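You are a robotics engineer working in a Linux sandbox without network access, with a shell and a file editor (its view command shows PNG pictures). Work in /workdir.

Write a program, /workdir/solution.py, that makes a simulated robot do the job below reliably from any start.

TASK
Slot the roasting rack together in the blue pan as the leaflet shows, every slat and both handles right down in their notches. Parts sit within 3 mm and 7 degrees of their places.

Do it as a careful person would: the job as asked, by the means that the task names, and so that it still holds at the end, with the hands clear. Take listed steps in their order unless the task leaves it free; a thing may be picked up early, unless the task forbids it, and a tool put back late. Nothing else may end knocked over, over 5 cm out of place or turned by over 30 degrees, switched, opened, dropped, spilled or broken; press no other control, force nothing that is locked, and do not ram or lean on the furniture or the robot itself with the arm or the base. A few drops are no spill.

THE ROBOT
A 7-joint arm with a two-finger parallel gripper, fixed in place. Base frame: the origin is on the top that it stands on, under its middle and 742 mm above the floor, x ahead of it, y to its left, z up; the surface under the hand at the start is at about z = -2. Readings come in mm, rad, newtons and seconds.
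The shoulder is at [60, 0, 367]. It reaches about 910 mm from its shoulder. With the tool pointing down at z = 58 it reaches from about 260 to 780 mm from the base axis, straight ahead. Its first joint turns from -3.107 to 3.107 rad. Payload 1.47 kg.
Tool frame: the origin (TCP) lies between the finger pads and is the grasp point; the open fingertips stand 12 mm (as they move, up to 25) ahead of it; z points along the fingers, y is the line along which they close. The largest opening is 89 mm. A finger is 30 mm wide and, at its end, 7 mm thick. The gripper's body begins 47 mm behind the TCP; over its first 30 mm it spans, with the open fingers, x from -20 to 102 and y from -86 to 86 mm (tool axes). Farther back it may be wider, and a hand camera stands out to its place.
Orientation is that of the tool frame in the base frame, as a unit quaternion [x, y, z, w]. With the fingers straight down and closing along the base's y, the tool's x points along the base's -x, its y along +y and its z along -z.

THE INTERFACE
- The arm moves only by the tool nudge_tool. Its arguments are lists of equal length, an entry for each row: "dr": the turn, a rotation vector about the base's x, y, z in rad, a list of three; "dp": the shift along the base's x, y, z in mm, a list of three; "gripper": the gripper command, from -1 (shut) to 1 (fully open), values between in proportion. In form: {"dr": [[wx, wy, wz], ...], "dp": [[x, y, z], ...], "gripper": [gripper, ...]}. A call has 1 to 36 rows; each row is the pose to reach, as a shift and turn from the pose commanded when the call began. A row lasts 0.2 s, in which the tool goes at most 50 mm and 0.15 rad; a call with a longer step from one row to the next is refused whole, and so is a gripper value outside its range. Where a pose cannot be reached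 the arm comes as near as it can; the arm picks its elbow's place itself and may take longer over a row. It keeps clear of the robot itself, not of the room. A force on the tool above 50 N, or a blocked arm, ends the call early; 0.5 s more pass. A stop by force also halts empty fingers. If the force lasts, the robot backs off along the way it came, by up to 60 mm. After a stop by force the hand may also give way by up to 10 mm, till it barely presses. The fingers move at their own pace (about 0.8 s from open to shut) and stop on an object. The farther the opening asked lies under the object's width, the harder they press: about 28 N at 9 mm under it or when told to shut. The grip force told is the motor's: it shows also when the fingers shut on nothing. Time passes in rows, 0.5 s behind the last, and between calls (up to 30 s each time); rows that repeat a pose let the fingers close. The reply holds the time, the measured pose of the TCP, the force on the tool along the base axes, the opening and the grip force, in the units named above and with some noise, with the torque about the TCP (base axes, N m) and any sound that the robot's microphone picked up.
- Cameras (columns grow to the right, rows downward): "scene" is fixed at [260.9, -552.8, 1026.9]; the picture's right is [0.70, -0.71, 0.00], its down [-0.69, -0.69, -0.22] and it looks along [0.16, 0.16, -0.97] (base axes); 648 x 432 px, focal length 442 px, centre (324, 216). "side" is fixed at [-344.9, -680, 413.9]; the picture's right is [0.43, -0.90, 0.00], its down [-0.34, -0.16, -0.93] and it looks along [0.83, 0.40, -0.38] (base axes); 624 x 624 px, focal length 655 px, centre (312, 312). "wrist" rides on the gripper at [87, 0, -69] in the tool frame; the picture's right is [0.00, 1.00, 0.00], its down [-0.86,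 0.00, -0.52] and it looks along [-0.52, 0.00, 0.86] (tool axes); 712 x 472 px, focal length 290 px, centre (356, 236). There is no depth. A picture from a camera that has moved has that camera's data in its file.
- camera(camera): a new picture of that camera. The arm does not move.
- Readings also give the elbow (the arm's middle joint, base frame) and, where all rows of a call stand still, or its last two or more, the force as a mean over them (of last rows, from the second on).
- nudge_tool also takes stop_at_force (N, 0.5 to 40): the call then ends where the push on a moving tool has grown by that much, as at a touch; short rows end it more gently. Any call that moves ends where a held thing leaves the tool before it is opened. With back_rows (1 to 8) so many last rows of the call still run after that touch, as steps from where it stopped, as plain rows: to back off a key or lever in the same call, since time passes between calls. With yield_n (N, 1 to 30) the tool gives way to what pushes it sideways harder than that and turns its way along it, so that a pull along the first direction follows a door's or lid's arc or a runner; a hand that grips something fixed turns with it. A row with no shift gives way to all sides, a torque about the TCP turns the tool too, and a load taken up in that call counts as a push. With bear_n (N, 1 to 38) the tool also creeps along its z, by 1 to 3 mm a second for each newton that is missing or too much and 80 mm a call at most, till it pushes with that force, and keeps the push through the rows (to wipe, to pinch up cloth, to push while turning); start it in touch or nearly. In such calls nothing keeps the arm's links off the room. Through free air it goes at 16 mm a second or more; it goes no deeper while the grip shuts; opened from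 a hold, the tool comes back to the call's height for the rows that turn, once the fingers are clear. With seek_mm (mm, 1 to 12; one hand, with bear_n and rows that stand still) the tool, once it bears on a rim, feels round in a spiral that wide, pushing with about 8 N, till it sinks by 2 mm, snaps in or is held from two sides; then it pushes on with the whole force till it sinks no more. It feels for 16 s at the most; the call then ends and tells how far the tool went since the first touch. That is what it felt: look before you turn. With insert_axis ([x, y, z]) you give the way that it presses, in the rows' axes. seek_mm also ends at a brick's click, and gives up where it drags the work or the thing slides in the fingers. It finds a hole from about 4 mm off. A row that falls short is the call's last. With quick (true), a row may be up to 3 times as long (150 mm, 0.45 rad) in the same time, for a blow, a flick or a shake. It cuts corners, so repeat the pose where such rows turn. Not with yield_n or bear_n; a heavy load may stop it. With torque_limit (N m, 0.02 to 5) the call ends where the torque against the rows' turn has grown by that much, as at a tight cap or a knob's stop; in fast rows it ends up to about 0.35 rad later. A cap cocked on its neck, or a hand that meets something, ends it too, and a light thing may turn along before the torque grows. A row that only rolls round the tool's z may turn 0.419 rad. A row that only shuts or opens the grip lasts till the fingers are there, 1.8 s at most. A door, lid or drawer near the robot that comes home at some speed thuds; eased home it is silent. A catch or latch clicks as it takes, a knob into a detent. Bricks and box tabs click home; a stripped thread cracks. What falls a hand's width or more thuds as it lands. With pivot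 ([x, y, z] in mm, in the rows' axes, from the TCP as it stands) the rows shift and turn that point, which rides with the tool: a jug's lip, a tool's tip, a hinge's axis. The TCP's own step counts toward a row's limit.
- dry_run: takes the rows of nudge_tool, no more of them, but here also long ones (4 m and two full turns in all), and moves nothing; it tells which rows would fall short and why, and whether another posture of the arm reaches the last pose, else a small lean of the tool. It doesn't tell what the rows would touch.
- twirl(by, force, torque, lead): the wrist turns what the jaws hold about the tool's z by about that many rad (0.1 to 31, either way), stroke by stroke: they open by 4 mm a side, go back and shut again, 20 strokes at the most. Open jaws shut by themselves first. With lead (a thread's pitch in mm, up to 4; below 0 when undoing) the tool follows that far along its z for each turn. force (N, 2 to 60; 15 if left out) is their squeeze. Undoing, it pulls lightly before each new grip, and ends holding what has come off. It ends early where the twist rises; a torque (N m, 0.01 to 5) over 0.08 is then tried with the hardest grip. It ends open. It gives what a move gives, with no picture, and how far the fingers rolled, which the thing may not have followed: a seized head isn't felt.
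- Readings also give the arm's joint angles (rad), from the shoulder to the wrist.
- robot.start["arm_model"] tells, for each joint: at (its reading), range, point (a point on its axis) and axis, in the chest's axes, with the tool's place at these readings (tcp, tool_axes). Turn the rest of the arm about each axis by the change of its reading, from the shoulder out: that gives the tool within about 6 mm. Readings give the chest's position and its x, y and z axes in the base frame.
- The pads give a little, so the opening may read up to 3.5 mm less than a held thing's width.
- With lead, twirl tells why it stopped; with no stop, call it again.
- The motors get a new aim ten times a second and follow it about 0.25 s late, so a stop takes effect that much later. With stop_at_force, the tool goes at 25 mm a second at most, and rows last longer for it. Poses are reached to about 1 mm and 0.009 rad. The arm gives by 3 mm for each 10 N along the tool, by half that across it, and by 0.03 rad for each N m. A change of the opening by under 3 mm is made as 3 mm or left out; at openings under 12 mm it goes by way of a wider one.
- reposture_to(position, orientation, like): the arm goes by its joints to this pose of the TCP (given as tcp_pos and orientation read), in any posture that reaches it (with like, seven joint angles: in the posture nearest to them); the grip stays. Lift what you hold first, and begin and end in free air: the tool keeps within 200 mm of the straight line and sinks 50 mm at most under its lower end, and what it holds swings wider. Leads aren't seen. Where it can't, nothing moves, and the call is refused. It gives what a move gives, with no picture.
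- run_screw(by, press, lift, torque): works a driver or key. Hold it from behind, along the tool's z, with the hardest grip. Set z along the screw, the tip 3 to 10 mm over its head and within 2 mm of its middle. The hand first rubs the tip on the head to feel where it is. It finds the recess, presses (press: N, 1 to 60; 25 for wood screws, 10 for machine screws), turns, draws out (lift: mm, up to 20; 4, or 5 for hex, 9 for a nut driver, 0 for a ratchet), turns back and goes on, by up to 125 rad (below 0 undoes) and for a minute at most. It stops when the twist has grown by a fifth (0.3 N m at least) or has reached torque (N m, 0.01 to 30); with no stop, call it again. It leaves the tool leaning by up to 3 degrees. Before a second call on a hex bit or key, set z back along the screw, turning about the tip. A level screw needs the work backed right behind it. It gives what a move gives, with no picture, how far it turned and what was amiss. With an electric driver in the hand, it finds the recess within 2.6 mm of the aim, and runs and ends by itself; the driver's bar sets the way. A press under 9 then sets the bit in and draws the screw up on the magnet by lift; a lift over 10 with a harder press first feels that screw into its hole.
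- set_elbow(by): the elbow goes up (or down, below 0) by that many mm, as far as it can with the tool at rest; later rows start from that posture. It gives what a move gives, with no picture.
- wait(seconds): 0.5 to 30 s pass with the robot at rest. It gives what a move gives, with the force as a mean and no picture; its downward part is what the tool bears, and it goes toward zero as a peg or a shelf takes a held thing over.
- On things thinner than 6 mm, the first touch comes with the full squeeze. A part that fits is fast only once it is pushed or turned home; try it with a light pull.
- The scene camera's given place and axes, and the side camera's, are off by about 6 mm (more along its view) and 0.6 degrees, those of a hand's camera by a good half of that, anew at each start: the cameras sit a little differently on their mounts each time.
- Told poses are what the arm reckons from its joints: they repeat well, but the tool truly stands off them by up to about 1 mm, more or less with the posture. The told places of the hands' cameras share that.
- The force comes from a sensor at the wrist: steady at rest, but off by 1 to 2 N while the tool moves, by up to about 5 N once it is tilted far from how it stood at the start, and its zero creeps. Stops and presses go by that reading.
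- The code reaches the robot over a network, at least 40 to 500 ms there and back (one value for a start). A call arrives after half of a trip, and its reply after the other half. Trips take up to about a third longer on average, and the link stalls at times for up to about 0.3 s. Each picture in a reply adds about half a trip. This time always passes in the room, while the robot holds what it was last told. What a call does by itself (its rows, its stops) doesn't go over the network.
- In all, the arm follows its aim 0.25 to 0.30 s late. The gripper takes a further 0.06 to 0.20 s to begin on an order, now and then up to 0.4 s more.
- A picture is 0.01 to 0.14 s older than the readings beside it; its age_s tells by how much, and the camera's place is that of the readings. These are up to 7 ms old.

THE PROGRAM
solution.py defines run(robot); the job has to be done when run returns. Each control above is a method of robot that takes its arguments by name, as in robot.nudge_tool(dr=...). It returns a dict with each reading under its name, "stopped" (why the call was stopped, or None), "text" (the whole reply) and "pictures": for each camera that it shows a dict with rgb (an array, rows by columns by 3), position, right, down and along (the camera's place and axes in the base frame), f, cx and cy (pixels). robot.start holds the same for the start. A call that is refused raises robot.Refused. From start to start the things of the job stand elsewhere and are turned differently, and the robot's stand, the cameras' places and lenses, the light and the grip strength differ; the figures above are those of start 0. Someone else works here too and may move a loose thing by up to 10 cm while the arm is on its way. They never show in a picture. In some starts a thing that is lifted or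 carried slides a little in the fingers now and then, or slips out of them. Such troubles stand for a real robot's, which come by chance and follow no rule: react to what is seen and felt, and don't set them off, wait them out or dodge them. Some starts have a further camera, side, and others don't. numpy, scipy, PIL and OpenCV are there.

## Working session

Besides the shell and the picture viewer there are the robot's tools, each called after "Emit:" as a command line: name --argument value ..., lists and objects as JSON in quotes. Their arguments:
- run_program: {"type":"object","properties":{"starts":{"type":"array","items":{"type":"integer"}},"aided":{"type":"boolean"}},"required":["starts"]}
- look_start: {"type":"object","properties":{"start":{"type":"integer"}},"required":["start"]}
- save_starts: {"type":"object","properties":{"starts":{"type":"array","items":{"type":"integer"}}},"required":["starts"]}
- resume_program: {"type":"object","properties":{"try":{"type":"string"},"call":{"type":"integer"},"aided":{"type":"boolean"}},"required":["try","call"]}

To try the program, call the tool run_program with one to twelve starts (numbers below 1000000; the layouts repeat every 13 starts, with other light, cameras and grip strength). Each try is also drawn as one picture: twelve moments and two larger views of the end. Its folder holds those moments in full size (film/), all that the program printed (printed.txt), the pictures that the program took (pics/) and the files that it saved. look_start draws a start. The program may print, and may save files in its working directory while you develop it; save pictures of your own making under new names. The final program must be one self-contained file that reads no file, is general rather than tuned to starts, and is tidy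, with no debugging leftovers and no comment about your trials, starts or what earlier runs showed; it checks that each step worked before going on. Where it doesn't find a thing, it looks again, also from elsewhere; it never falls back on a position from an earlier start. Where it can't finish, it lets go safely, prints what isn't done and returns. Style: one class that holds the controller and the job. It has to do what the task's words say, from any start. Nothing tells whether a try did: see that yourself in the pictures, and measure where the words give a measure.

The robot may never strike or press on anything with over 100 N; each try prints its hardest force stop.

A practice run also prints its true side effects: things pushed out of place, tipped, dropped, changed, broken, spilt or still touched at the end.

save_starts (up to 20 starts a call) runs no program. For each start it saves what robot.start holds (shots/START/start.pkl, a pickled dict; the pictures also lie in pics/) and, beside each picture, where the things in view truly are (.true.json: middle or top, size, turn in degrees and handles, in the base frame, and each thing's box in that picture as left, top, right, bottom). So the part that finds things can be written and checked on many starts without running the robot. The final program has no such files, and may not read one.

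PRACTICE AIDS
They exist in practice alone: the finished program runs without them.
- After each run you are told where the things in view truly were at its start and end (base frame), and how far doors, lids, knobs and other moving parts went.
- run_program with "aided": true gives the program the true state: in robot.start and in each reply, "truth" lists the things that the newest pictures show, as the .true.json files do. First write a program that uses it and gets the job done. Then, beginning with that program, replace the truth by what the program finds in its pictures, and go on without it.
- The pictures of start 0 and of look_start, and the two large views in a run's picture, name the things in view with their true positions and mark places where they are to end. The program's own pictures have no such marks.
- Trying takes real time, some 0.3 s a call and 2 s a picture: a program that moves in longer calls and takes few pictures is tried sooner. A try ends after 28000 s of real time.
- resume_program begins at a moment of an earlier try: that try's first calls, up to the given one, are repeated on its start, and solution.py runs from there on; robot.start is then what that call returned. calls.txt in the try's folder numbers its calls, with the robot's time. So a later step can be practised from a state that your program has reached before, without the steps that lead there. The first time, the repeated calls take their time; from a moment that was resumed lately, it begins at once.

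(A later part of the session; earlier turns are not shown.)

```bash
cd /workdir && sed -n 420,900p sol.py
```

```text
            on_hand=camera == "wrist", place=np.array(picture["position"], float),
            axes=axes_of(picture), focal=picture["f"],
            centre=np.array([picture["cx"], picture["cy"]]) - 0.5,
            rgb=rgb.copy(), warm=(red - blue) / (red + blue), light=np.log(red + green + blue),
            yellow=0.6 * np.log(green / blue) - np.log(red / green))
        if view.on_hand:
            rot = view.axes @ self.camera_axes.T
            view.tool = view.place - rot @ self.camera_place, rot
            hidden = self.hand_mask(view)
            for cue in (view.rgb, view.warm, view.light, view.yellow):
                cue[hidden] = np.nan
        return view

    def hand_mask(self, view):
        point, rot = view.tool
        inner = self.reading["opening"] / 2
        finger = ((-1, 27), (10, 27), (20, -16), (20, -22), (-1, -16))
        link = ((3, -15), (20, -20), (45, -35), (58, -52), (3, -52))
        solids = [[(x, side * (inner + y), z) for x in (-16, 18) for y, z in section]
                  for section in (finger, link) for side in (-1, 1)]
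        solids.append([(x, y, z) for x, z in ((22, -45), (40, -75)) for y in (-90, 90)])
        return self.cover(view, [point + np.array(solid) @ rot.T for solid in solids])

    def camera_pose(self, view, mount=None):
        if not view.on_hand:
            return view.place, view.axes
        mount = self.mount if mount is None else mount
        return view.place + view.axes @ mount[:3], view.axes @ turn(mount[3:])

    def camera_ahead(self):
        """How far along the tool's x axis the hand camera sits."""
        return self.camera_place[0] + self.camera_axes[0] @ self.mount[:3]

    def project(self, view, points, mount=None):
        place, axes = self.camera_pose(view, mount)
        seen = (points - place) @ axes
        return seen[..., :2] / np.maximum(seen[..., 2:], 1.0) * view.focal + view.centre

    def sample(self, view, cue, points):
        """A cue at a 2-D array of points in space; NaN where the picture doesn't show them."""
        pixels = np.clip(self.project(view, points), -9, 9999).astype(np.float32)
        return cv2.remap(getattr(view, cue), pixels, None, cv2.INTER_LINEAR,
                         borderMode=cv2.BORDER_CONSTANT, borderValue=(np.nan,) * 3)

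    def pattern(self, thing, slack):
        """What a thing looks like: (cue, contrast, a, b), the cue being higher at a than at b."""
        if thing is self.pan:
            points, normals = outline(thing.half, 8, corner=25)
            return [("warm", 0.3, p + n * reach + UP * 26, p - n * reach + UP * 26)
                    for p, n in zip(points, normals) for reach in (8, 18)]
        points, normals = outline(thing.half, 7, corner=10)
        pairs = [("yellow", 0.07, p - n * reach + UP * 10, p + n * reach + UP * 10)
                 for p, n in zip(points, normals) for reach in (slack + 1, slack + 6)]
        for slot in thing.slots:
            foot = np.array([0.0, slot.y, BOARD_TOP])
            for side in (-1, 1):
                if slot.kind is PLATE:
                    pairs += [("light", 0.6, foot + [side * 120, 0, 0], foot + [side * x, 0, 26])
                              for x in (15, 35, 55, 75, 90, 98)]
                elif slot.kind:
                    stations = (-106, -80, 80, 106) + ((-30, 30) if slot.kind is SLAT else ())
                    pairs += [("warm", 0.15, foot + [x, side * 10, BAR_HEIGHT],
                               foot + [x, 0, BAR_HEIGHT]) for x in stations]
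                if slot.kind is HANDLE:
                    red = foot + UP * RED_HEIGHT
                    pairs += [("yellow", 0.4, red + [x, side * 16, 0], red + [x, side * 3, 0])
                              for x in np.linspace(-32, 32, 9)]
                    pairs += [("yellow", 0.4, red + [side * 48, y, 0], red + [side * 32, y, 0])
                              for y in (-3, 0, 3)]
        return pairs

    def match(self, thing, views, centre, span, yaws, cell):
        """The pose near centre at which the views show most of the thing's pattern, and the
        share of the pattern that agrees there."""
        pairs = self.pattern(thing, cell)
        steps, border = int(span / cell), int(215 / cell)
        size = 2 * steps + 1
        axis = np.arange(-steps - border, steps + border + 1) * cell
        ends = np.array([pair[2:] for pair in pairs])
        scores = np.zeros((len(yaws), size, size), np.float32)
        for view in views:
            planes = {(cue, z): self.sample(view, cue, grid(centre[0] + axis, centre[1] + axis,
                                                            self.table + z))
                      for cue, z in {(p[0], end[2]) for p in pairs for end in p[2:]}}
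            for score, yaw in zip(scores, yaws):
                cells = np.round(placed((0, 0, yaw), ends)[..., :2] / cell).astype(int) + border
                for (cue, contrast, a, b), ((ax, ay), (bx, by)) in zip(pairs, cells):
                    vote = (planes[cue, a[2]][ax:ax + size, ay:ay + size]
                            - planes[cue, b[2]][bx:bx + size, by:by + size]) / contrast
                    score += np.clip(cv2.patchNaNs(vote, 0), -1, 1)
        k, i, j = np.unravel_index(np.argmax(ndimage.gaussian_filter(scores, 0.7)), scores.shape)
        pose = np.array([centre[0] + (i - steps) * cell, centre[1] + (j - steps) * cell, yaws[k]])
        shown = sum(np.isfinite(self.sample(view, "warm", self.world(pose, ends))).all(1).sum()
                    for view in views)
        return pose, scores[k, i, j] / max(shown, 0.4 * len(pairs))

    def find(self, thing, views, centre, span, yaws):
        """A wide search and a fine one; the thing's pose is updated if it is really there."""
        pose, _ = self.match(thing, views, centre, span, yaws, 8.0 if thing is self.pan else 4.0)
        pose, share = self.match(thing, views, pose, 9, pose[2] + np.arange(-6, 7) * 0.01, 1.0)
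        self.note('find', thing.name, pose, share)  # DEV
        if share > 0.55:
            thing.pose = pose
        return share > 0.55

    def find_again(self, thing, *views):
        return self.find(thing, views, thing.pose, 130, thing.pose[2] + np.arange(-12, 13) * 0.05)

    def vantage(self, thing, aside, height):
        """A pose with the camera just inside one edge of a thing, looking back over it."""
        quarters = range(0, 4, 1 if thing is self.pan else 2)
        quarter = max(quarters,
                      key=lambda q: np.cos(thing.pose[2] + q * np.pi / 2 - bearing(thing.pose)))
        yaw = thing.pose[2] + quarter * np.pi / 2
        point = self.world([*thing.pose[:2], yaw],
                           [thing.half[quarter % 2] - 12 - self.camera_ahead(), aside, height])
        return within(point, EASY_REACH[0], farthest(point[2])), upright(yaw)

    def inspect(self, thing, first_height=CARRY_HEIGHT):
        """Looks at a thing from above, and from other places if it isn't found at once."""
        for aside, height in ((0, first_height), (0, SURVEY_HEIGHT), (90, 300.0), (-90, 300.0)):
            self.travel(*self.vantage(thing, aside, height))
            view = self.look()
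            if self.find_again(thing, view) and (thing is not self.pan or self.fit_rim([view])):
                return view
        raise Unfinished("the %s is not to be found" % thing.name)

    def rim_edges(self, view, reach):
        """Where the rim meets what lies behind it: rim points, pixels, normals in the picture."""
        local, normals = outline(RIM_HALF, 30, corner=28)
        local += UP * RIM_HEIGHT
        eye = relative(self.pan.pose, self.camera_pose(view)[0])
        offsets = np.arange(-reach - 3, reach + 3.1, 0.25)
        lines = self.world(self.pan.pose, local[:, None] + offsets[:, None] * normals[:, None])
        colours = self.sample(view, "rgb", lines)
        warmth = colours[..., 0] - colours[..., 2]
        rises = ndimage.gaussian_filter1d(warmth, 3, axis=1, order=1, mode="nearest")
        found = []
        for point, normal, profile, rise in zip(local, normals, warmth, rises):
            if (eye - point) @ normal > -2 or np.isfinite(rise).mean() < 0.8:
                continue
            at = peak(np.nan_to_num(rise))
            if not 8 < at < len(offsets) - 9 or not profile[int(at) + 8] - profile[int(at) - 8] > 15:
                continue
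            edge = point + normal * (offsets[0] + 0.25 * at)
            ends = self.project(view, self.world(self.pan.pose, [edge, edge + np.cross(UP, normal)]))
            run = (ends[1] - ends[0]) / np.linalg.norm(ends[1] - ends[0])
            found.append([*point, *ends[0], run[1], -run[0]])
        return np.reshape(found, (-1, 7))

    def fit_rim(self, views, reaches=(14, 5, 2), calibrate=False, touched=None):
        """Fits the pan's pose to its rim. With calibrate, the hand camera's mount and the
        table's height are fitted too; touched is that height as the fingers felt it."""
        before = self.pan.pose, self.table, self.mount
        state = np.array([*self.pan.pose, self.table, *self.mount])
        prior = np.array([*self.pan.pose, self.table if touched is None else touched, *[0] * 6])
        spread = np.array([30, 30, 0.3, 1.0, 20, 20, 20, 0.04, 0.04, 0.04])
        if calibrate:
            spread[3] = 40 if touched is None else 0.05
        free = 10 if calibrate else 4

        def misses(values):
            full = np.concatenate([values, state[free:]])
            rows = [((self.project(view, placed(full, e[:, :3]) + UP * full[3], full[4:])
                      - e[:, 3:5]) * e[:, 5:]).sum(1) for view, e in zip(views, edges)]
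            return np.concatenate(rows + [((full - prior) / spread)[:free]])

        for reach in reaches:
            edges = [self.rim_edges(view, reach) for view in views]
            fit = least_squares(misses, state[:free], loss="cauchy", f_scale=0.15 * reach,
                                x_scale=spread[:free])
            state[:free] = fit.x
            self.pan.pose = state[:3].copy()
            if calibrate:
                self.table, self.mount = state[3], state[4:].copy()
        agreeing = np.vstack(edges)[np.abs(fit.fun[:-free]) < 0.7]
        counts = [np.isclose(np.abs(agreeing[:, axis]), RIM_HALF[axis]).sum() for axis in (0, 1)]
        self.note('rim', state[:free], counts, len(fit.fun) - free, np.median(np.abs(fit.fun)))  # DEV
        if min(counts) < 4 + 4 * len(views) or len(agreeing) < 0.6 * (len(fit.fun) - free):
            self.pan.pose, self.table, self.mount = before
            return False
        return True

    def trace(self, view, kind, pose, foot):
        """Finds an upright part near that pose by its steel edge against the wood. Tells how
        much farther its end is, how far it is to the left and how much it is turned."""
        xs = np.arange(-kind.half + 8, kind.half + 40, 0.5)
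        xs = xs[np.abs(xs) > (72 if kind is HANDLE else 0)]
        ys = np.arange(-13, 13.1, 0.25)
        tops = foot + np.interp(np.abs(xs), (0, kind.half), kind.top)
        warmth = self.sample(view, "warm", self.world(pose, grid(xs, ys, tops)))
        wood = np.nanpercentile(warmth, 70)
        steel = np.clip(1.6 * (wood - warmth) / max(wood, 0.15) - 0.3, 0, 1)
        band = ndimage.uniform_filter1d(np.nan_to_num(steel), 13, axis=1)
        shifts, slopes = np.arange(-6, 6.01, 0.1), np.arange(-25, 26) * 0.001
        across = (shifts[:, None, None] + slopes[:, None] * xs - ys[0]) * 4
        along = np.broadcast_to(np.arange(len(xs)), across.shape)
        votes = ndimage.map_coordinates(ndimage.gaussian_filter1d(band, 2, axis=1),
                                        [along, across], order=1)
        i, j = np.unravel_index(np.argmax(votes.mean(2) - 20 * slopes ** 2), votes.shape[:2])
        line, left, right = (ndimage.map_coordinates(band, [along[i, j], across[i, j] + aside], order=1)
                             for aside in (0, 20, -20))
        near = (xs > 72) & (xs < kind.half - 20)
        level = np.median(line[near])
        end = xs[np.argmax(np.cumsum((line - 0.45 * level) * (xs > 72)))] + 0.25
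        self.note('trace', end - kind.half, shifts[i], np.degrees(slopes[j]), level, np.median(left[near]), np.median(right[near]))  # DEV
        if level < 0.3 + np.median(np.maximum(left, right)[near]):
            return None
        return np.array([end - kind.half, shifts[i], slopes[j]])

    def red_offset(self, view, pose, foot):
        """How far a handle's red grip is to the left of that pose. None if no red shows."""
        ys = np.arange(-20, 20.1, 0.25)
        points = self.world(pose, grid(np.arange(-10.0, 32.0, 2.0), ys, foot + RED_HEIGHT))
        redness = np.nan_to_num(self.sample(view, "rgb", points) @ [1.0, -2.15, 0.6], nan=-255)
        red = redness > np.mean(np.percentile(redness, (40, 85), axis=1), axis=0)[:, None]
        surely = (red & (self.sample(view, "yellow", points) < -0.45)).sum(1) * 0.25 > 7
        rows = red[surely & (np.abs(red.sum(1) * 0.25 - HANDLE.thick) < 3)]
        if len(rows) < 5:
            return None
        return np.median(rows @ ys / rows.sum(1))

    def map_table(self):
        """Maps how far each spot is from whatever is neither open table nor part of the job."""
        points = grid(MAP_AXIS, MAP_AXIS, self.table)
        free = np.zeros(points.shape[:2], bool)
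        for view in self.surveys:
            warmth = np.nan_to_num(self.sample(view, "warm", points))
            free |= warmth > max(0.12, 0.6 * np.nanpercentile(view.warm, 90))
        for thing in self.things:
            free |= (np.abs(relative(thing.pose, points)[..., :2]) < np.add(thing.half, 14)).all(2)
        free = ndimage.binary_closing(ndimage.binary_opening(free), iterations=5)
        x, y = points[..., 0], points[..., 1]
        free &= ~((x > STAND[0]) & (x < STAND[1]) & (y > STAND[2]) & (y < STAND[3]))
        cells = ndimage.distance_transform_edt(free) - ndimage.distance_transform_edt(~free)
        self.room_map = ndimage.gaussian_filter(cells * MAP_CELL, 1.0)

    def room(self, points):
        cells = (np.moveaxis(points[..., :2], -1, 0) - MAP_AXIS[0]) / MAP_CELL
        return ndimage.map_coordinates(self.room_map, cells, order=1, mode="nearest")

    # ---------------------------------------------------------------- getting to know the table

    def survey(self):
        """Finds the pan and the boards, the table's height and the hand camera's mount."""
        self.jaws = 0.0
        self.move(np.array([*self.aim[:2], max(self.aim[2], SURVEY_HEIGHT)]), dwell=4)
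        self.discover([self.pan], SHOULDER, 850, [self.look("scene"), self.look()])
        for _ in range(3):
            if self.calibrate():
                break
        else:
            raise Unfinished("the pan's rim cannot be made out")
        self.surveys.append(self.look("scene"))
        self.discover(self.things[1:], self.pan.pose, 480, self.surveys[1:3], self.surveys[-1:])
        self.surveys += [self.inspect(board, 280.0) for board in self.things[1:]]
        self.map_table()

    def discover(self, things, centre, span, *view_sets):
        """Searches the given views, and then new ones from all round, for unlocated things."""
        def more_views():
            yield from view_sets
            for angle in sorted((-1.5, -0.9, -0.3, 0.3, 0.9, 1.5),
                                key=lambda a: abs(a - bearing(self.aim) + 0.4)):
                point = SHOULDER * [1, 1, 0] + heading(angle) * 520 + UP * (SURVEY_HEIGHT + 30)
                self.travel(point, upright(angle))
                yield [self.look("scene")]
                yield [self.look()]

        for views in more_views():
            for thing in things:
                if thing.pose is None:
                    full_turn = 2 * np.pi if thing is self.plate_board else np.pi
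                    self.find(thing, views, centre, span, np.arange(0, full_turn, 0.06))
            missing = [thing.name for thing in things if thing.pose is None]
            if not missing:
                return
        raise Unfinished("not found: " + ", ".join(missing))

    def calibrate(self):
        """Sees the pan from three sides and touches its floor. False if that doesn't agree."""
        yaw = bearing(self.pan.pose)
        point = within([*self.pan.pose[:2], SURVEY_HEIGHT], 300.0, 660.0)
        twist = lean_and_twist(self.aim, self.aim_rot)[1]
        self.travel(point, upright(yaw - 0.7 * twist))
        self.unwind(point, upright(yaw))
        views = [self.look()]
        if not self.find_again(self.pan, views[0]):
            self.pan.pose = None
            self.discover([self.pan], SHOULDER, 850, views)
            return False
        for side in (yaw + np.pi / 2, yaw - np.pi / 2):
            point = self.world([*self.pan.pose[:2], side], [70, 0, CARRY_HEIGHT])
            self.travel(within(point, *EASY_REACH), upright(side))
            views.append(self.look())
        self.surveys = views
        if not self.fit_rim(views, (22, 12, 5, 2), calibrate=True):
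            return False
        floor = within(self.world(self.pan.pose, [0, 0, PAN_FLOOR + FINGERTIP]), *EASY_REACH)
        self.travel(floor + UP * 75, self.aim_rot)
        self.move(floor + UP * 16, step=5, stop_at_force=8)
        touched = self.table + self.lower_to(floor[2] - 20, 4) - 20
        self.move(floor + UP * 100)
        self.note('touched', touched, self.table)  # DEV
        return (abs(touched - self.table) < 18
                and self.fit_rim(views, (4, 2), calibrate=True, touched=touched))

    # ---------------------------------------------------------------- sliding things into reach

    def work_points(self, thing):
        """Where the hand still has to go on a thing, in the thing's frame."""
        if thing is self.pan:
            points = [seat.at for seat in self.seats if not seat.done]
        else:
            points = [(0, slot.y, 0) for slot in thing.slots if slot.kind]
        return np.reshape(points, (-1, 3))

    def out_of_reach(self, thing, shifts=(0.0, 0.0)):
        """By how much the work on a thing lies outside easy reach after each of the shifts."""
        points = placed(thing.pose, self.work_points(thing))[:, :2]
        spread = radius(np.asarray(shifts)[..., None, :] + points)
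        return np.maximum(EASY_REACH[0] - spread, spread - EASY_REACH[1]).max(-1, initial=0)

    def shift_costs(self, thing, shifts):
        """How bad each shift is: long, not into reach, or close to something on its way."""
        rim = placed(thing.pose, outline(thing.half, 21)[0])[:, :2]
        wanted = np.minimum(self.room(rim), 20)
        crowding = np.max([(wanted - self.room(rim + share * shifts[:, None])).max(1)
                           for share in np.linspace(0, 1, 7)], axis=0)
        return (0.1 * np.linalg.norm(shifts, axis=1) + 0.1 * crowding ** 2
                + 0.1 * self.out_of_reach(thing, shifts) ** 2)

    def plan_shifts(self):
        """Short shifts over open table that bring all work into easy reach, one for each thing."""
        steps = np.arange(-270, 271, 5.0)
        pan_shifts = grid(steps[::2], steps[::2], 0.0)[..., :2].reshape(-1, 1, 2)
        total, choices = self.shift_costs(self.pan, pan_shifts[:, 0]), [pan_shifts[:, 0]]
        for board in self.things[1:]:
            local = np.vstack([np.outer(steps, [slant, 1, 0])
                               for slant in np.linspace(-MAX_SLANT, MAX_SLANT, 7)])
            shifts = placed((0, 0, board.pose[2]), local)[:, :2]
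            ends = shifts - pan_shifts
            gaps = [np.minimum.reduce([gap_between(board, self.pan, first + share * (ends - first))
                                       for share in (0, 0.5, 1)])
                    for first in (shifts, -pan_shifts)]
            crowding = np.maximum(0, min(16, gap_between(board, self.pan, 0)) - np.maximum(*gaps))
            costs = self.shift_costs(board, shifts) + 0.2 * crowding ** 2 + 0.4 * abs(local[:, 0])
            total += costs.min(1)
            choices.append(shifts[costs.argmin(1)])
        self.note('plan cost', total.min())  # DEV
        return [choice[total.argmin()] for choice in choices]

    def bring_into_reach(self):
        for _ in range(3):
            if max(self.out_of_reach(thing) for thing in self.things) < 12:
                return
            shifts = self.plan_shifts()
            self.note('plan', shifts)  # DEV
            self.rearrange([(thing, thing.pose + [*shift, 0])
                            for thing, shift in zip(self.things, shifts)], 7.0)

    def rearrange(self, goals, tolerance):
        """Slides things to their goals, always that one first which has the most room."""
        def room_at_goal(entry):
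            thing, goal = entry
            return min(gap_between(thing, other, (goal - thing.pose)[:2])
                       for other in self.things if other is not thing)

        while goals:
            goals = sorted(goals, key=room_at_goal)
            thing, goal = goals.pop()
            if np.linalg.norm(self.way_to(thing, goal)[:2]) > tolerance:
                self.inspect(thing)
            for _ in range(4):
                before, change = thing.pose, self.way_to(thing, goal)
                if np.linalg.norm(change[:2]) <= tolerance or not self.slide(thing, change):
                    break
                self.inspect(thing)
                thing.slid = thing.slid + thing.pose - before

    @staticmethod
    def way_to(thing, goal):
        """The change of pose toward a goal. A board that is held by one of its parts only goes
        across its slots, for the part would slide along them."""
        along, across, _ = relative(thing.pose, goal)
        if any(slot.kind for slot in thing.slots):
            along = np.clip(along, -MAX_SLANT * abs(across), MAX_SLANT * abs(across))
        return placed((0, 0, thing.pose[2]), [along, across, wrap(goal[2] - thing.pose[2])])

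    def holds_on(self, thing):
        """Places to take a thing by: (point between the pads, its depth along the tool, the
        tool's yaw, thickness, opening, the tool's axis to lean about, reluctance)."""
        holds = []
        if thing is self.pan:
            slats_in = self.seats[2].done
            for side in (-1, 1):
                holds.append(([side * 143.5, 0, 20], FINGERTIP, np.pi / 2, 4.0, 22.0, None, 0))
                if not slats_in:
                    holds.append(([0, side * 121.0, 20], FINGERTIP, 0.0, 4.0, 22.0, None, 0))
            if slats_in:
                holds.append(([0, 0, LOWEST_SEAT + 10], FINGERTIP, 0.0, 3.0, 14.0, None, 45))
            return holds
        for slot in thing.slots:
            if slot.kind is HANDLE:
                holds.append(([0, slot.y, BOARD_TOP + RED_HEIGHT], 10.0, 0.0, 14.0, 36.0, 0, 40))
            elif slot.kind:
                holds.append(([0, slot.y, BOARD_TOP + slot.kind.grip], 0.0, 0.0, 3.0,
                              slot.kind.jaws, None, 0))
        if not holds:
            holds = [([side * BLOCK_AT, slot.y, BOARD_TOP + 2], FINGERTIP, np.pi / 2, 14.0, 34.0,
                      1, 0) for slot in thing.slots for side in (-1, 1)]
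        return holds

    def clear_of_rack(self, point, rot):
        """Whether the camera and the back of the hand keep off the rack in the pan."""
        bulges = np.array([(x, y, z) for x, z in ((102, -47), (60, -47), (-40, -77), (-75, -77))
                           for y in (-20, 20)])
        spots = relative(self.pan.pose, point + bulges @ rot.T - UP * self.table)
        return not (np.abs(spots) < [125, 115, 125]).all(1).any()

    def plan_slide(self, thing, change):
        """The hold that gets most of a change of pose done, with the least leverage."""
        length = np.linalg.norm(change[:2])
        way = change * [1, 1, 0] / length
        poses = []
        for share in np.linspace(0, 1, int(length / 4) + 2):
            if any(gap_between(thing, other, share * change[:2])
                   < min(2, gap_between(thing, other, 0)) - 4
                   for other in self.things if other is not thing):
                break
            poses.append(thing.pose + share * change)
        plans = []
        for spot, depth, yaw, thick, jaws, hinge, reluctance in self.holds_on(thing):
            lever = placed((0, 0, thing.pose[2]), spot)
            effort = reluctance + abs(np.cross(way, lever)[2]) - 0.1 * way @ lever
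            leans = [0.0] if hinge is None else np.arange(-7, 8) * 0.075
            for flip, lean in product((0, np.pi), leans):
                tilt = turn(np.eye(3)[hinge or 0] * lean)
                raised = np.add(spot, UP * 15 * abs(np.sin(lean)) * (hinge == 1))
                path = []
                for pose in poses:
                    rot = upright(pose[2] + yaw + flip) @ tilt
                    point = self.world(pose, raised) - depth * rot[:, 2]
                    if not (reachable(point, rot) and (hinge != 1 or self.clear_of_rack(point, rot))):
                        break
                    path.append((point, rot))
                if len(path) > 1:
                    cost = (20 * (len(poses) - len(path)) + effort + 250 * abs(lean)
                            + 8 * abs(lean_and_twist(*path[0])[1]))
                    plans.append(SimpleNamespace(cost=cost, start=path[0], end=path[-1], jaws=jaws,
                                                 thick=thick, pose=poses[len(path) - 1]))
        return min(plans, key=lambda plan: plan.cost, default=None)

    def slide(self, thing, change):
        """Takes hold of a thing and slides it over the table. False if there is no way to."""
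        plan = self.plan_slide(thing, change)
        if plan is None:
            return False
        point, rot = plan.start
        self.note('slide', thing.name, point, plan.end[0], lean_and_twist(point, rot), plan.thick)  # DEV
        self.jaws = plan.jaws
        self.travel(point - 55 * rot[:, 2], rot)
        self.move(point - 30 * rot[:, 2], rot)
        if not self.move(point, step=5, stop_at_force=8):
            self.set_jaws(0.0)
            self.note('hold', self.reading['opening'], self.reading['ft_force'])  # DEV
            if self.grips(plan.thick):
                end, end_rot = plan.end
                beyond = 4 * (end - point) / np.linalg.norm(end - point)
                press = -3.0 * UP * any(slot.kind for slot in thing.slots)
                self.move(point + press)
                if not self.move(end + beyond + press, end_rot, step=5, stop_at_force=35):
                    thing.pose = plan.pose
                self.note('slid', self.reading['opening'], self.reading['ft_force'], self.reading['torque'], self.tool()[0] - end)  # DEV
                self.move(np.array([*self.tool()[0][:2], point[2]]) - beyond / 4)
                self.note('relaxed', self.reading['ft_force'], self.tool()[0] - end)  # DEV
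            self.set_jaws(plan.jaws)
        self.move(self.aim - 55 * self.aim_rot[:, 2], step=20)
        return True

    # ---------------------------------------------------------------- handling the parts
```

```bash
cd /workdir && sed -n 900,1330p sol.py
```

```text
    # ---------------------------------------------------------------- handling the parts

    def grip_pose(self, kind, pose, foot):
        """The tool's pose on an upright part whose lower edge is at that height."""
        return self.world(pose, self.off_grip + UP * (foot + kind.grip)), upright(pose[2])

    def facing(self, kind, pose, foot):
        """The part's pose, turned end for end if the arm can take it better that way."""
        def effort(choice):
            point, rot = self.grip_pose(kind, choice, foot)
            strain = max(0, radius(point) - EASY_REACH[1] - 15) / 5
            return 10 * (not reachable(point, rot)) + strain + abs(lean_and_twist(point, rot)[1])

        return min((pose, pose + [0, 0, np.pi]), key=effort)

    def slot_pose(self, board, slot, kind):
        middle = placed(board.pose, [0, slot.y, 0])
        return self.facing(kind, np.array([*middle[:2], board.pose[2]]), BOARD_TOP)

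    def seat_pose(self, seat):
        middle = placed(self.pan.pose, seat.at)
        return self.facing(seat.kind, np.array([*middle[:2], self.pan.pose[2] + seat.yaw]),
                           seat.at[2])

    def sight_part(self, board, slot):
        """Hovers over a part on its board till the picture shows it right under the hand."""
        kind = slot.kind
        for _ in range(5):
            self.bring_into_reach()
            expected = self.slot_pose(board, slot, kind)
            point, rot = self.grip_pose(kind, expected, BOARD_TOP)
            if not reachable(point, rot):
                raise Unfinished("a %s is out of reach" % kind.name)
            self.jaws = kind.jaws
            self.travel(point + UP * 65 + (kind.half + 5 - self.camera_ahead()) * rot[:, 0], rot)
            view = self.look()
            if not self.find_again(board, view):
                self.inspect(board)
                continue
            pose = self.slot_pose(board, slot, kind)
            if np.linalg.norm((pose - expected)[:2]) > 5 or abs(wrap(pose[2] - expected[2])) > 0.05:
                continue
            change = self.trace(view, kind, pose, BOARD_TOP)
            if change is None:
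                self.inspect(board)
                continue
            pose = shifted(pose, change)
            if kind is HANDLE:
                lean = (self.red_offset(view, pose, BOARD_TOP) or 0.0) / (RED_HEIGHT - BAR_HEIGHT)
                self.note('lean', np.degrees(lean))  # DEV
                pose = shifted(pose, [0, -16 * lean, 0])
            return pose
        slot.kind, self.last_seen = None, expected
        raise Astray("a %s is not in its slot" % kind.name)

    def take(self, kind, pose, foot):
        """Grips an upright part from just above it and lifts it. False if that misses."""
        point, rot = self.grip_pose(kind, pose, foot)
        self.jaws = kind.jaws
        self.move(point + UP * (kind.crown + FINGERTIP - kind.grip + 12), rot, step=20, dwell=1)
        if not self.move(point, step=5, stop_at_force=8):
            self.set_jaws(0.0)
            self.note('grip', self.reading['opening'], self.reading['ft_force'], self.tool()[0] - point)  # DEV
            if self.grips(kind.thick):
                self.held = kind
                self.move(point + UP * 25, step=6)
                self.move(self.grip_pose(kind, pose, self.headroom())[0], step=20)
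                return True
            self.set_jaws(kind.jaws)
        self.move(point + UP * 65, step=20)
        return False

    def pick(self, kind):
        """Lifts that part of a kind out of its board which stands nearest to the pan."""
        board = self.slat_board if kind is SLAT else self.plate_board
        toward = np.sign(relative(board.pose, self.pan.pose)[1])
        slot = max((slot for slot in board.slots if slot.kind is kind),
                   key=lambda slot: toward * slot.y)
        for _ in range(4):
            pose = self.sight_part(board, slot)
            slot.kind = None
            if self.take(kind, pose, BOARD_TOP):
                return
            slot.kind = kind
        raise Unfinished("a %s could not be picked up" % kind.name)

    def line_up(self, seat):
        """Carries the part over its seat, with a close look at the pan's rim on the way."""
        kind = seat.kind
        ahead = RIM_HALF[kind is PLATE] - 8 - self.camera_ahead()
        for _ in range(4):
            point, rot = self.grip_pose(kind, self.seat_pose(seat), seat.at[2] + 50)
            self.travel(point + ahead * rot[:, 0], rot, self.headroom() + kind.grip)
            if self.fit_rim([self.look()], (8, 4, 2)):
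                self.move(*self.grip_pose(kind, self.seat_pose(seat), seat.at[2] + 45), step=25)
                return
            self.inspect(self.pan)
        raise Unfinished("a %s cannot be lined up with the pan" % kind.name)

    def headroom(self):
        """The height at which a carried part's lower edge clears everything."""
        handle_in = any(seat.done and seat.kind is HANDLE for seat in self.seats)
        return HEADROOM + 38 * handle_in

    def wiggle(self, reach):
        """Rubs the held part to and fro under a light push, so that it drops into its joints."""
        middle, rot = np.array([*self.aim[:2], self.tool()[0][2] - 2.0]), self.aim_rot
        strokes = np.sin(np.arange(1, 9) * np.pi / 4)
        shifts = [np.zeros(3)] + [reach * stroke * rot @ heading(angle)
                                  for angle in np.radians([0, 90, 45, 135]) for stroke in strokes]
        self.follow([(middle + shift, rot) for shift in shifts])

    def work_in(self, seat):
        """Lowers the held part into its joints till it sinks no more. Tells how far the hand
        stays above its goal, which it also does when the part has sagged in the fingers."""
        height = self.table + seat.at[2] + seat.kind.grip
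        tare = self.load()
        self.move(np.array([*self.aim[:2], height + seat.kind.entry + 4]), step=4, stop_at_force=4)
        gap = self.lower_to(height - 3, 6) - 3
        self.note('first gap', gap)  # DEV
        reaches = [3.0, 5.0]
        while gap > 2.0 and reaches:
            self.wiggle(reaches[0])
            before, gap = gap, self.lower_to(height - 3, 6) - 3
            self.note('!! wiggle', reaches[0], before, gap)  # DEV
            if before - gap < 1.5:
                reaches = reaches[1:] if gap > 6 else []
        self.move(np.array([*self.aim[:2], self.tool()[0][2] - 1.0]))
        for _ in range(3):
            strain = self.load() - tare
            give = np.clip(0.3 * strain[:3] * [1, 1, 0], -1.0, 1.0)
            twist = np.clip(GIVE_TURN * strain[5], -0.008, 0.008)
            self.note('strain', strain[:3] @ self.aim_rot, strain[3:] @ self.aim_rot)  # DEV
            if np.linalg.norm(give) < 0.4 and abs(twist) < 0.003:
                break
            self.move(self.aim + give, turn(UP * twist) @ self.aim_rot)
        return gap

    def insert(self, seat):
        """Sets the held part into its seat and lets go. True if it is right down."""
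        self.line_up(seat)
        self.work_in(seat)
        self.let_go(seat)
        return all(-3.5 < self.press_home(seat, *probe) < 2.0 for probe in seat.kind.probes)

    def over(self, seat, along=0.0, aside=0.0):
        """The tool's pose with the fingertips a little above the part in a seat."""
        pose = self.seat_pose(seat)
        height = seat.at[2] + seat.kind.crown + FINGERTIP + 14
        return self.world(pose, [along, aside, height]), upright(pose[2])

    def let_go(self, seat):
        self.forget_hold()
        self.set_jaws(seat.kind.thick + 11)
        rise = seat.kind.crown + FINGERTIP - seat.kind.grip + 12
        self.move(np.array([*self.aim[:2], max(self.aim[2] + rise, self.over(seat)[0][2])]), step=12)

    def press_home(self, seat, along, height):
        """Presses on the part's upper edge with shut fingers, and tells how high it stands."""
        point, rot = self.over(seat, along, 3.5)
        point[2] = max(point[2], self.aim[2])
        self.jaws = 0.0
        self.move(point, rot, dwell=2)
        home = self.table + seat.at[2] + height + FINGERTIP
        gap = self.lower_to(home - 4, 10) - 4
        self.note('pressed' if abs(gap) < 2 else '!! pressed', gap)  # DEV
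        self.move(point, step=12)
        return gap

    def straighten(self, seat):
        """Looks whether a seated handle leans in its notches. If so, the fingers close in on
        its red grip, short of squeezing it, so that it settles upright."""
        for _ in range(6):
            self.jaws = HANDLE.jaws
            point, rot = self.over(seat, RIM_HALF[0] - 10 - self.camera_ahead())
            self.travel(within(point, NEAREST, farthest(point[2])), rot, height=0.0)
            view = self.look()
            if not self.fit_rim([view], (6, 2)):
                view = self.inspect(self.pan)
            pose = self.seat_pose(seat)
            offset = self.red_offset(view, pose, seat.at[2])
            self.note('upright', offset)  # DEV
            if offset is not None and abs(offset) < 3.0:
                return
            self.note('!! pinch', offset)  # DEV
            red, rot = self.grip_pose(HANDLE, pose, seat.at[2])
            rots = [rot @ turn([lean, 0, 0]) for lean in sorted(np.arange(-8, 9) * 0.08, key=abs)]
            rot = next((rot for rot in rots if reachable(red - 45 * rot[:, 2], rot)), None)
            if rot is None:
                break
            self.travel(red - 45 * rot[:, 2], rot, height=170.0)
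            if not self.move(red - 10 * rot[:, 2], step=5, stop_at_force=8):
                self.jaws = HANDLE.thick + 2.5
                self.move(self.aim, dwell=5)
                self.set_jaws(HANDLE.thick + 11)
            self.move(red - 45 * rot[:, 2], step=12)
        raise Unfinished("a handle does not stand upright")

    def fit_part(self, seat):
        """Brings a part into its seat, and fetches it again wherever else it ends up."""
        fetch = self.pick
        for _ in range(8):
            try:
                fetch(seat.kind)
                seat.done = self.insert(seat)
            except Astray as trouble:
                self.note('!! slipped', seat.kind.name)  # DEV
                print("Looking for it: %s." % trouble)
            if seat.done:
                return
            fetch = self.retrieve
        raise Unfinished("a %s does not go into its place" % seat.kind.name)

    # ---------------------------------------------------------------- finding a fallen part

    def standing_parts(self):
        """The kind, pose and foot height of each part that stands on a board or in the pan."""
        parts = [(slot.kind, shifted(thing.pose, [0, slot.y, 0]), BOARD_TOP)
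                 for thing in self.things for slot in thing.slots if slot.kind]
        return parts + [(seat.kind, shifted(self.pan.pose, [*seat.at[:2], seat.yaw]), seat.at[2])
                        for seat in self.seats if seat.done]

    def cover(self, view, solids, grow=0):
        """The pixels that convex solids cover in a view."""
        mask = np.zeros(view.warm.shape, np.uint8)
        for solid in solids:
            pixels = self.project(view, solid)
            pixels = pixels[np.abs(pixels).max(1) < 5000]
            if len(pixels):
                cv2.fillConvexPoly(mask, cv2.convexHull(np.round(pixels).astype(np.int32)), 1)
        kernel = np.ones((2 * abs(grow) + 1,) * 2, np.uint8)
        return (cv2.dilate if grow > 0 else cv2.erode)(mask, kernel) > 0

    def known_parts(self, view):
        """The pixels where standing parts don't look like the ground that they mirror."""
        solids = []
        for kind, pose, foot in self.standing_parts():
            depth = kind.top[1] if kind is PLATE else 2
            for side in (-1, 1):
                spots = [(0, kind.top[0]), (side * (kind.half + 12), kind.top[1])]
                solids.append(self.world(pose, [(x, y, foot + max(0, z - drop)) for x, z in spots
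                                                for y in (-3, 3) for drop in (0, depth)]))
            if kind is HANDLE:
                solids.append(self.world(pose, [(x, y * width, foot + z) for x in (-54, 54)
                                                for width, z in ((3, 22), (11, 52), (11, 66))
                                                for y in (-1, 1)]))
        return self.cover(view, solids, 1)

    def over_table(self, view):
        """The pixels that show open table, or things of the job on it."""
        place, axes = self.camera_pose(view)
        pixels = np.dstack(np.indices(view.warm.shape)[::-1]) - view.centre
        rays = pixels @ axes[:, :2].T / view.focal + axes[:, 2]
        rays /= np.maximum(-rays[..., 2:], 0.1)
        return np.all([self.room(place + rays * (place[2] - self.table - height)) > 4
                       for height in (0, 30)], axis=0)

    def mark_strange(self, view, kind):
        """Adds the cue "strange": 1 on steel or red that no standing part explains, -1 on bare
        wood and bare pan, and 0 where there is no telling."""
        rim = outline(RIM_HALF, 20, corner=12)[0]
        pan = [self.world(self.pan.pose, np.vstack([rim, rim + UP * RIM_HEIGHT]))]
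        in_pan, on_wood = self.cover(view, pan, -4), self.over_table(view) & ~self.cover(view, pan, 3)
        known = self.known_parts(view)
        size = int(1.5 * view.focal * kind.top[1] / (view.place[2] - self.table - 40))
        disc = cv2.getStructuringElement(cv2.MORPH_ELLIPSE, (size, size))

        def ground(cue, region):
            shown = region & ~known & np.isfinite(cue)
            filled = np.where(shown, cue, np.median(np.append(cue[shown], 0))).astype(np.float32)
            return cv2.morphologyEx(cv2.blur(filled, (7, 7)), cv2.MORPH_CLOSE, disc)

        strange = np.zeros_like(view.warm)
        for region, tint, dark_worth in ((on_wood, view.warm, 0.5), (in_pan, -view.warm, 0.0)):
            full = ground(tint, region)
            contrast = (0.45 * full - tint) / 0.14
            if kind is PLATE:
                darkness = (ground(view.light, region) - view.light - 0.6) / 0.25
                contrast = np.maximum(contrast, np.minimum(darkness, dark_worth))
            strange += region * np.nan_to_num(contrast).clip(-1, 1) * (full / 0.08 - 1.75).clip(0, 1)
        strange = np.fmax(strange, np.clip(-3 - view.yellow / 0.15, -1, 1))
        strange[known & (strange > 0)] = 0
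        view.strange = strange

    @staticmethod
    def mark_edges(view):
        """Adds the cue "edges": strength times cosine and sine of twice the gradient's angle."""
        shades = cv2.GaussianBlur(np.log(view.rgb + 20), (0, 0), 0.9)
        down, right = np.nan_to_num(np.gradient(shades, axis=(0, 1)))
        doubled = ((right + 1j * down) ** 2).sum(2)
        strength = np.sqrt(np.abs(doubled)) + 1e-6
        doubled /= strength * (cv2.GaussianBlur(strength, (0, 0), 2.5) + 0.04)
        view.edges = np.dstack([doubled.real, doubled.imag])

    def area_shown(self, view, patches, origins, rots):
        """For each of many poses, how much of the table a part hides where it should. Steel
        that mirrors the table looks like wood, and counts neither way."""
        points, normals, dull = patches
        eye = self.camera_pose(view)[0]
        spots = origins[:, None] + points @ rots.swapaxes(1, 2)
        facing = np.einsum("ni,nij->nj", eye - origins, rots) @ normals.T - (points * normals).sum(1)
        depth = np.maximum(eye[2] - spots[..., 2], 100)
        shown = np.maximum(0, facing) / depth
        skyward = 2 * shown * (rots[:, 2] @ normals.T) / (normals ** 2).sum(1)
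        shown *= np.clip((skyward - 0.7) / 0.6, dull, 1) * ((eye[2] - self.table) / depth) ** 2
        return (shown * np.nan_to_num(self.sample(view, "soft_strange", spots))).sum(1)

    def edges_shown(self, view, rim, origins, rots):
        """For each of many poses, how much of a part's outline the view shows as edges."""
        points, normals = rim
        rays = np.einsum("ni,nij->nj", self.camera_pose(view)[0] - origins, rots)[:, None] - points
        rays /= np.linalg.norm(rays, axis=2, keepdims=True)
        facing = (rays * normals).sum(2)
        crease = np.clip(np.minimum(1.2 * facing, 8 * np.abs(rays[..., 1])), 0, 1) ** 2
        total = 0
        for side, weight in ((1.5, np.where(facing > 0, crease, 1)), (-1.5, facing > 0)):
            faces = origins + side * np.sign(rays[:, :1, 1]) * rots[:, :, 1]
            spots = faces[:, None] + points @ rots.swapaxes(1, 2)
            run = np.gradient(self.project(view, spots) @ [1, 1j], axis=1)
            cue = np.nan_to_num(self.sample(view, "soft_edges", spots)) @ [1, -1j]
            total -= (weight * (cue * (run / (np.abs(run) + 0.1)) ** 2).real).mean(1)
        return total

    def evidence(self, views, kind, origins, rots, scale):
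        """How well all views agree with a part at each of many poses, judged at that scale."""
        step = 2.0 if scale < 0.5 else 4.0 if scale < 2.0 else 12.0
        patches, rim = skin(kind, max(step, 4.0)), contour(kind, step)
        totals = np.array([self.area_shown(view, patches, origins, rots) for view in views])
        if scale < 3.0:
            totals += [130 * kind.top[0] * self.edges_shown(view, rim, origins, rots)
                       for view in views]
        spots = origins[:, None] + contour(kind, 20.0)[0] @ rots.swapaxes(1, 2)
        lowest = self.height_over_floor(spots).min(1)
        agreed = 300 * np.sinh(np.arcsinh(totals / 300).mean(0))
        return agreed - 5 * kind.top[0] * np.abs(lowest - np.clip(lowest, -scale, 70))

    @staticmethod
    def soften(views, scale):
        for view in views:
            lenient = np.maximum(view.strange, -np.clip(1 - 0.25 * scale ** 2, 0.15, 1))
            view.soft_strange = cv2.GaussianBlur(lenient, (0, 0), 0.6 * scale)
            view.soft_edges = cv2.GaussianBlur(view.edges, (0, 0), 0.6 * scale)

    def improve(self, views, kind, origins, rots, scales):
        """Lets each pose climb toward more evidence, by random steps of falling size."""
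        count, tries, dice = len(origins), 24, self.dice
        for scale in scales:
            self.soften(views, scale)
            for _ in range(4):
                steps = dice.normal(size=(tries, count, 6)) * (dice.random((tries, count, 6)) < 0.5)
                steps[0] = 0
                steps = steps.reshape(-1, 6) * scale * [2.5, 1, 1, 2 / kind.top[1], 0.012, 0.012]
                old = np.tile(rots, (tries, 1, 1))
                new = old @ turn(steps[:, 3:])
                pivots = np.outer(dice.choice([0, 0.5, 1], len(old)), UP * kind.crown)
                moved = (np.tile(origins, (tries, 1)) + np.einsum("nij,nj->ni", old - new, pivots)
                         + np.einsum("nij,nj->ni", old, steps[:, :3]))
                scores = self.evidence(views, kind, moved, new, scale)
                best = scores.reshape(tries, count).argmax(0) * count + np.arange(count)
                origins, rots, scores = moved[best], new[best], scores[best]
        order = np.argsort(-scores)
        return origins[order], rots[order], scores[order]

    def notches_shown(self, views, part, height):
        """How strongly the views show a slat's two notches at that height."""
        xs, zs = np.arange(-8, 8.1, 0.5), height + np.arange(-1.5, 2.0)
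        total = 0.0
        for view, end in product(views, (-PLATE_AT, PLATE_AT)):
            points = part.origin + grid(end + xs, zs, 0.0)[..., [0, 2, 1]] @ part.rot.T
            shades = np.log(self.sample(view, "rgb", points) + 20).mean(1)
            middle = shades[10:-10]
            odd = ((middle - shades[:-20]) * (middle - shades[20:])).sum(1)
            total += np.sqrt(np.nan_to_num(odd).clip(0, 1).max())
        return total

    def locate(self, kind, views, near):
        """The pose in space of a part that lies about near that pose, or None."""
        for view in views:
            self.mark_strange(view, kind)
            self.mark_edges(view)
        self.soften(views, 8.0)
        origins, rots = [], []
        for roll in np.arange(12) * np.pi / 6:
            wide = self.dice.choice([0.4, 1.0, 2.0], (4000, 1))
            scatter = self.dice.normal(size=(2, 4000, 3))
            places = [*near[:2], self.table + 28] + scatter[0] * wide * [45, 45, 14]
            angles = [near[2], 0, roll] + scatter[1] * wide ** [2, 1, 0] * [0.2, 0.06, 0]
            turns = Rotation.from_euler("ZYX", angles).as_matrix()
            places -= turns[:, :, 2] * kind.crown / 2
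            best = np.argsort(-self.evidence(views, kind, places, turns, 8.0))[:3]
            origins.append(places[best])
            rots.append(turns[best])
        origins, rots, _ = self.improve(views, kind, np.vstack(origins), np.vstack(rots),
                                        (7, 5.5, 4, 3, 2.5))
        origins, rots, _ = self.improve(views, kind, origins[:14], rots[:14], (2.5, 2, 1.5))
        origins = np.vstack([origins[:3], origins[:3] + rots[:3, :, 2] * kind.top[0]])
        rots = np.vstack([rots[:3], rots[:3] * [1, -1, -1]])
        origins, rots, scores = self.improve(views, kind, origins, rots, np.geomspace(1.4, 0.15, 7))
        self.note("located", scores.round(), np.degrees(np.arccos(rots[:, 2, 2])).round())  # DEV
        part = SimpleNamespace(kind=kind, origin=origins[0], rot=rots[0])
        outlined = np.mean([self.edges_shown(view, contour(kind, 2.0), origins, rots)[0]
                            for view in views])
        part.score = scores[0], outlined  # DEV
        self.note("outlined", outlined)  # DEV
        if kind is SLAT:
            low, high = (self.notches_shown(views, part, height) for height in (3, BAR_HEIGHT - 3))
            part.notch = low, high  # DEV
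            self.note("notches", low, high)  # DEV
            if high > low + 0.5 * part.rot[2, 2]:
                part.origin, part.rot = part.origin + part.rot[:, 2] * BAR_HEIGHT, part.rot * [1, -1, -1]
        return part if scores[0] > 2000 and outlined > 0.6 else None

    def search(self, kind):
        """Looks for a stray part from all sides: where it was last, then on the pan and boards."""
        self.jaws = MAX_OPENING
        for near in [self.last_seen] + [thing.pose for thing in self.things]:
            point = within([*near[:2], self.table + 165], EASY_REACH[0], farthest(165))
            views = []
            first = 1 if lean_and_twist(self.aim, self.aim_rot)[1] > 0 else -1
            for twist in first * np.linspace(2.2, -2.2, 4):
                self.travel(point, upright(bearing(point) - twist), height=0.0)
                views.append(self.look())
            for thing in self.things:
                if np.linalg.norm((thing.pose - near)[:2]) < 260:
                    if not self.find_again(thing, *views) or (thing is self.pan
                                                              and not self.fit_rim(views)):
                        self.inspect(thing)
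            part = self.locate(kind, views, near)
            if part:
                middle, ahead = part.origin + part.rot[:, 2] * kind.crown / 2, part.rot[:, 0]
                self.last_seen = np.array([*middle[:2], np.arctan2(ahead[1], ahead[0])])
```

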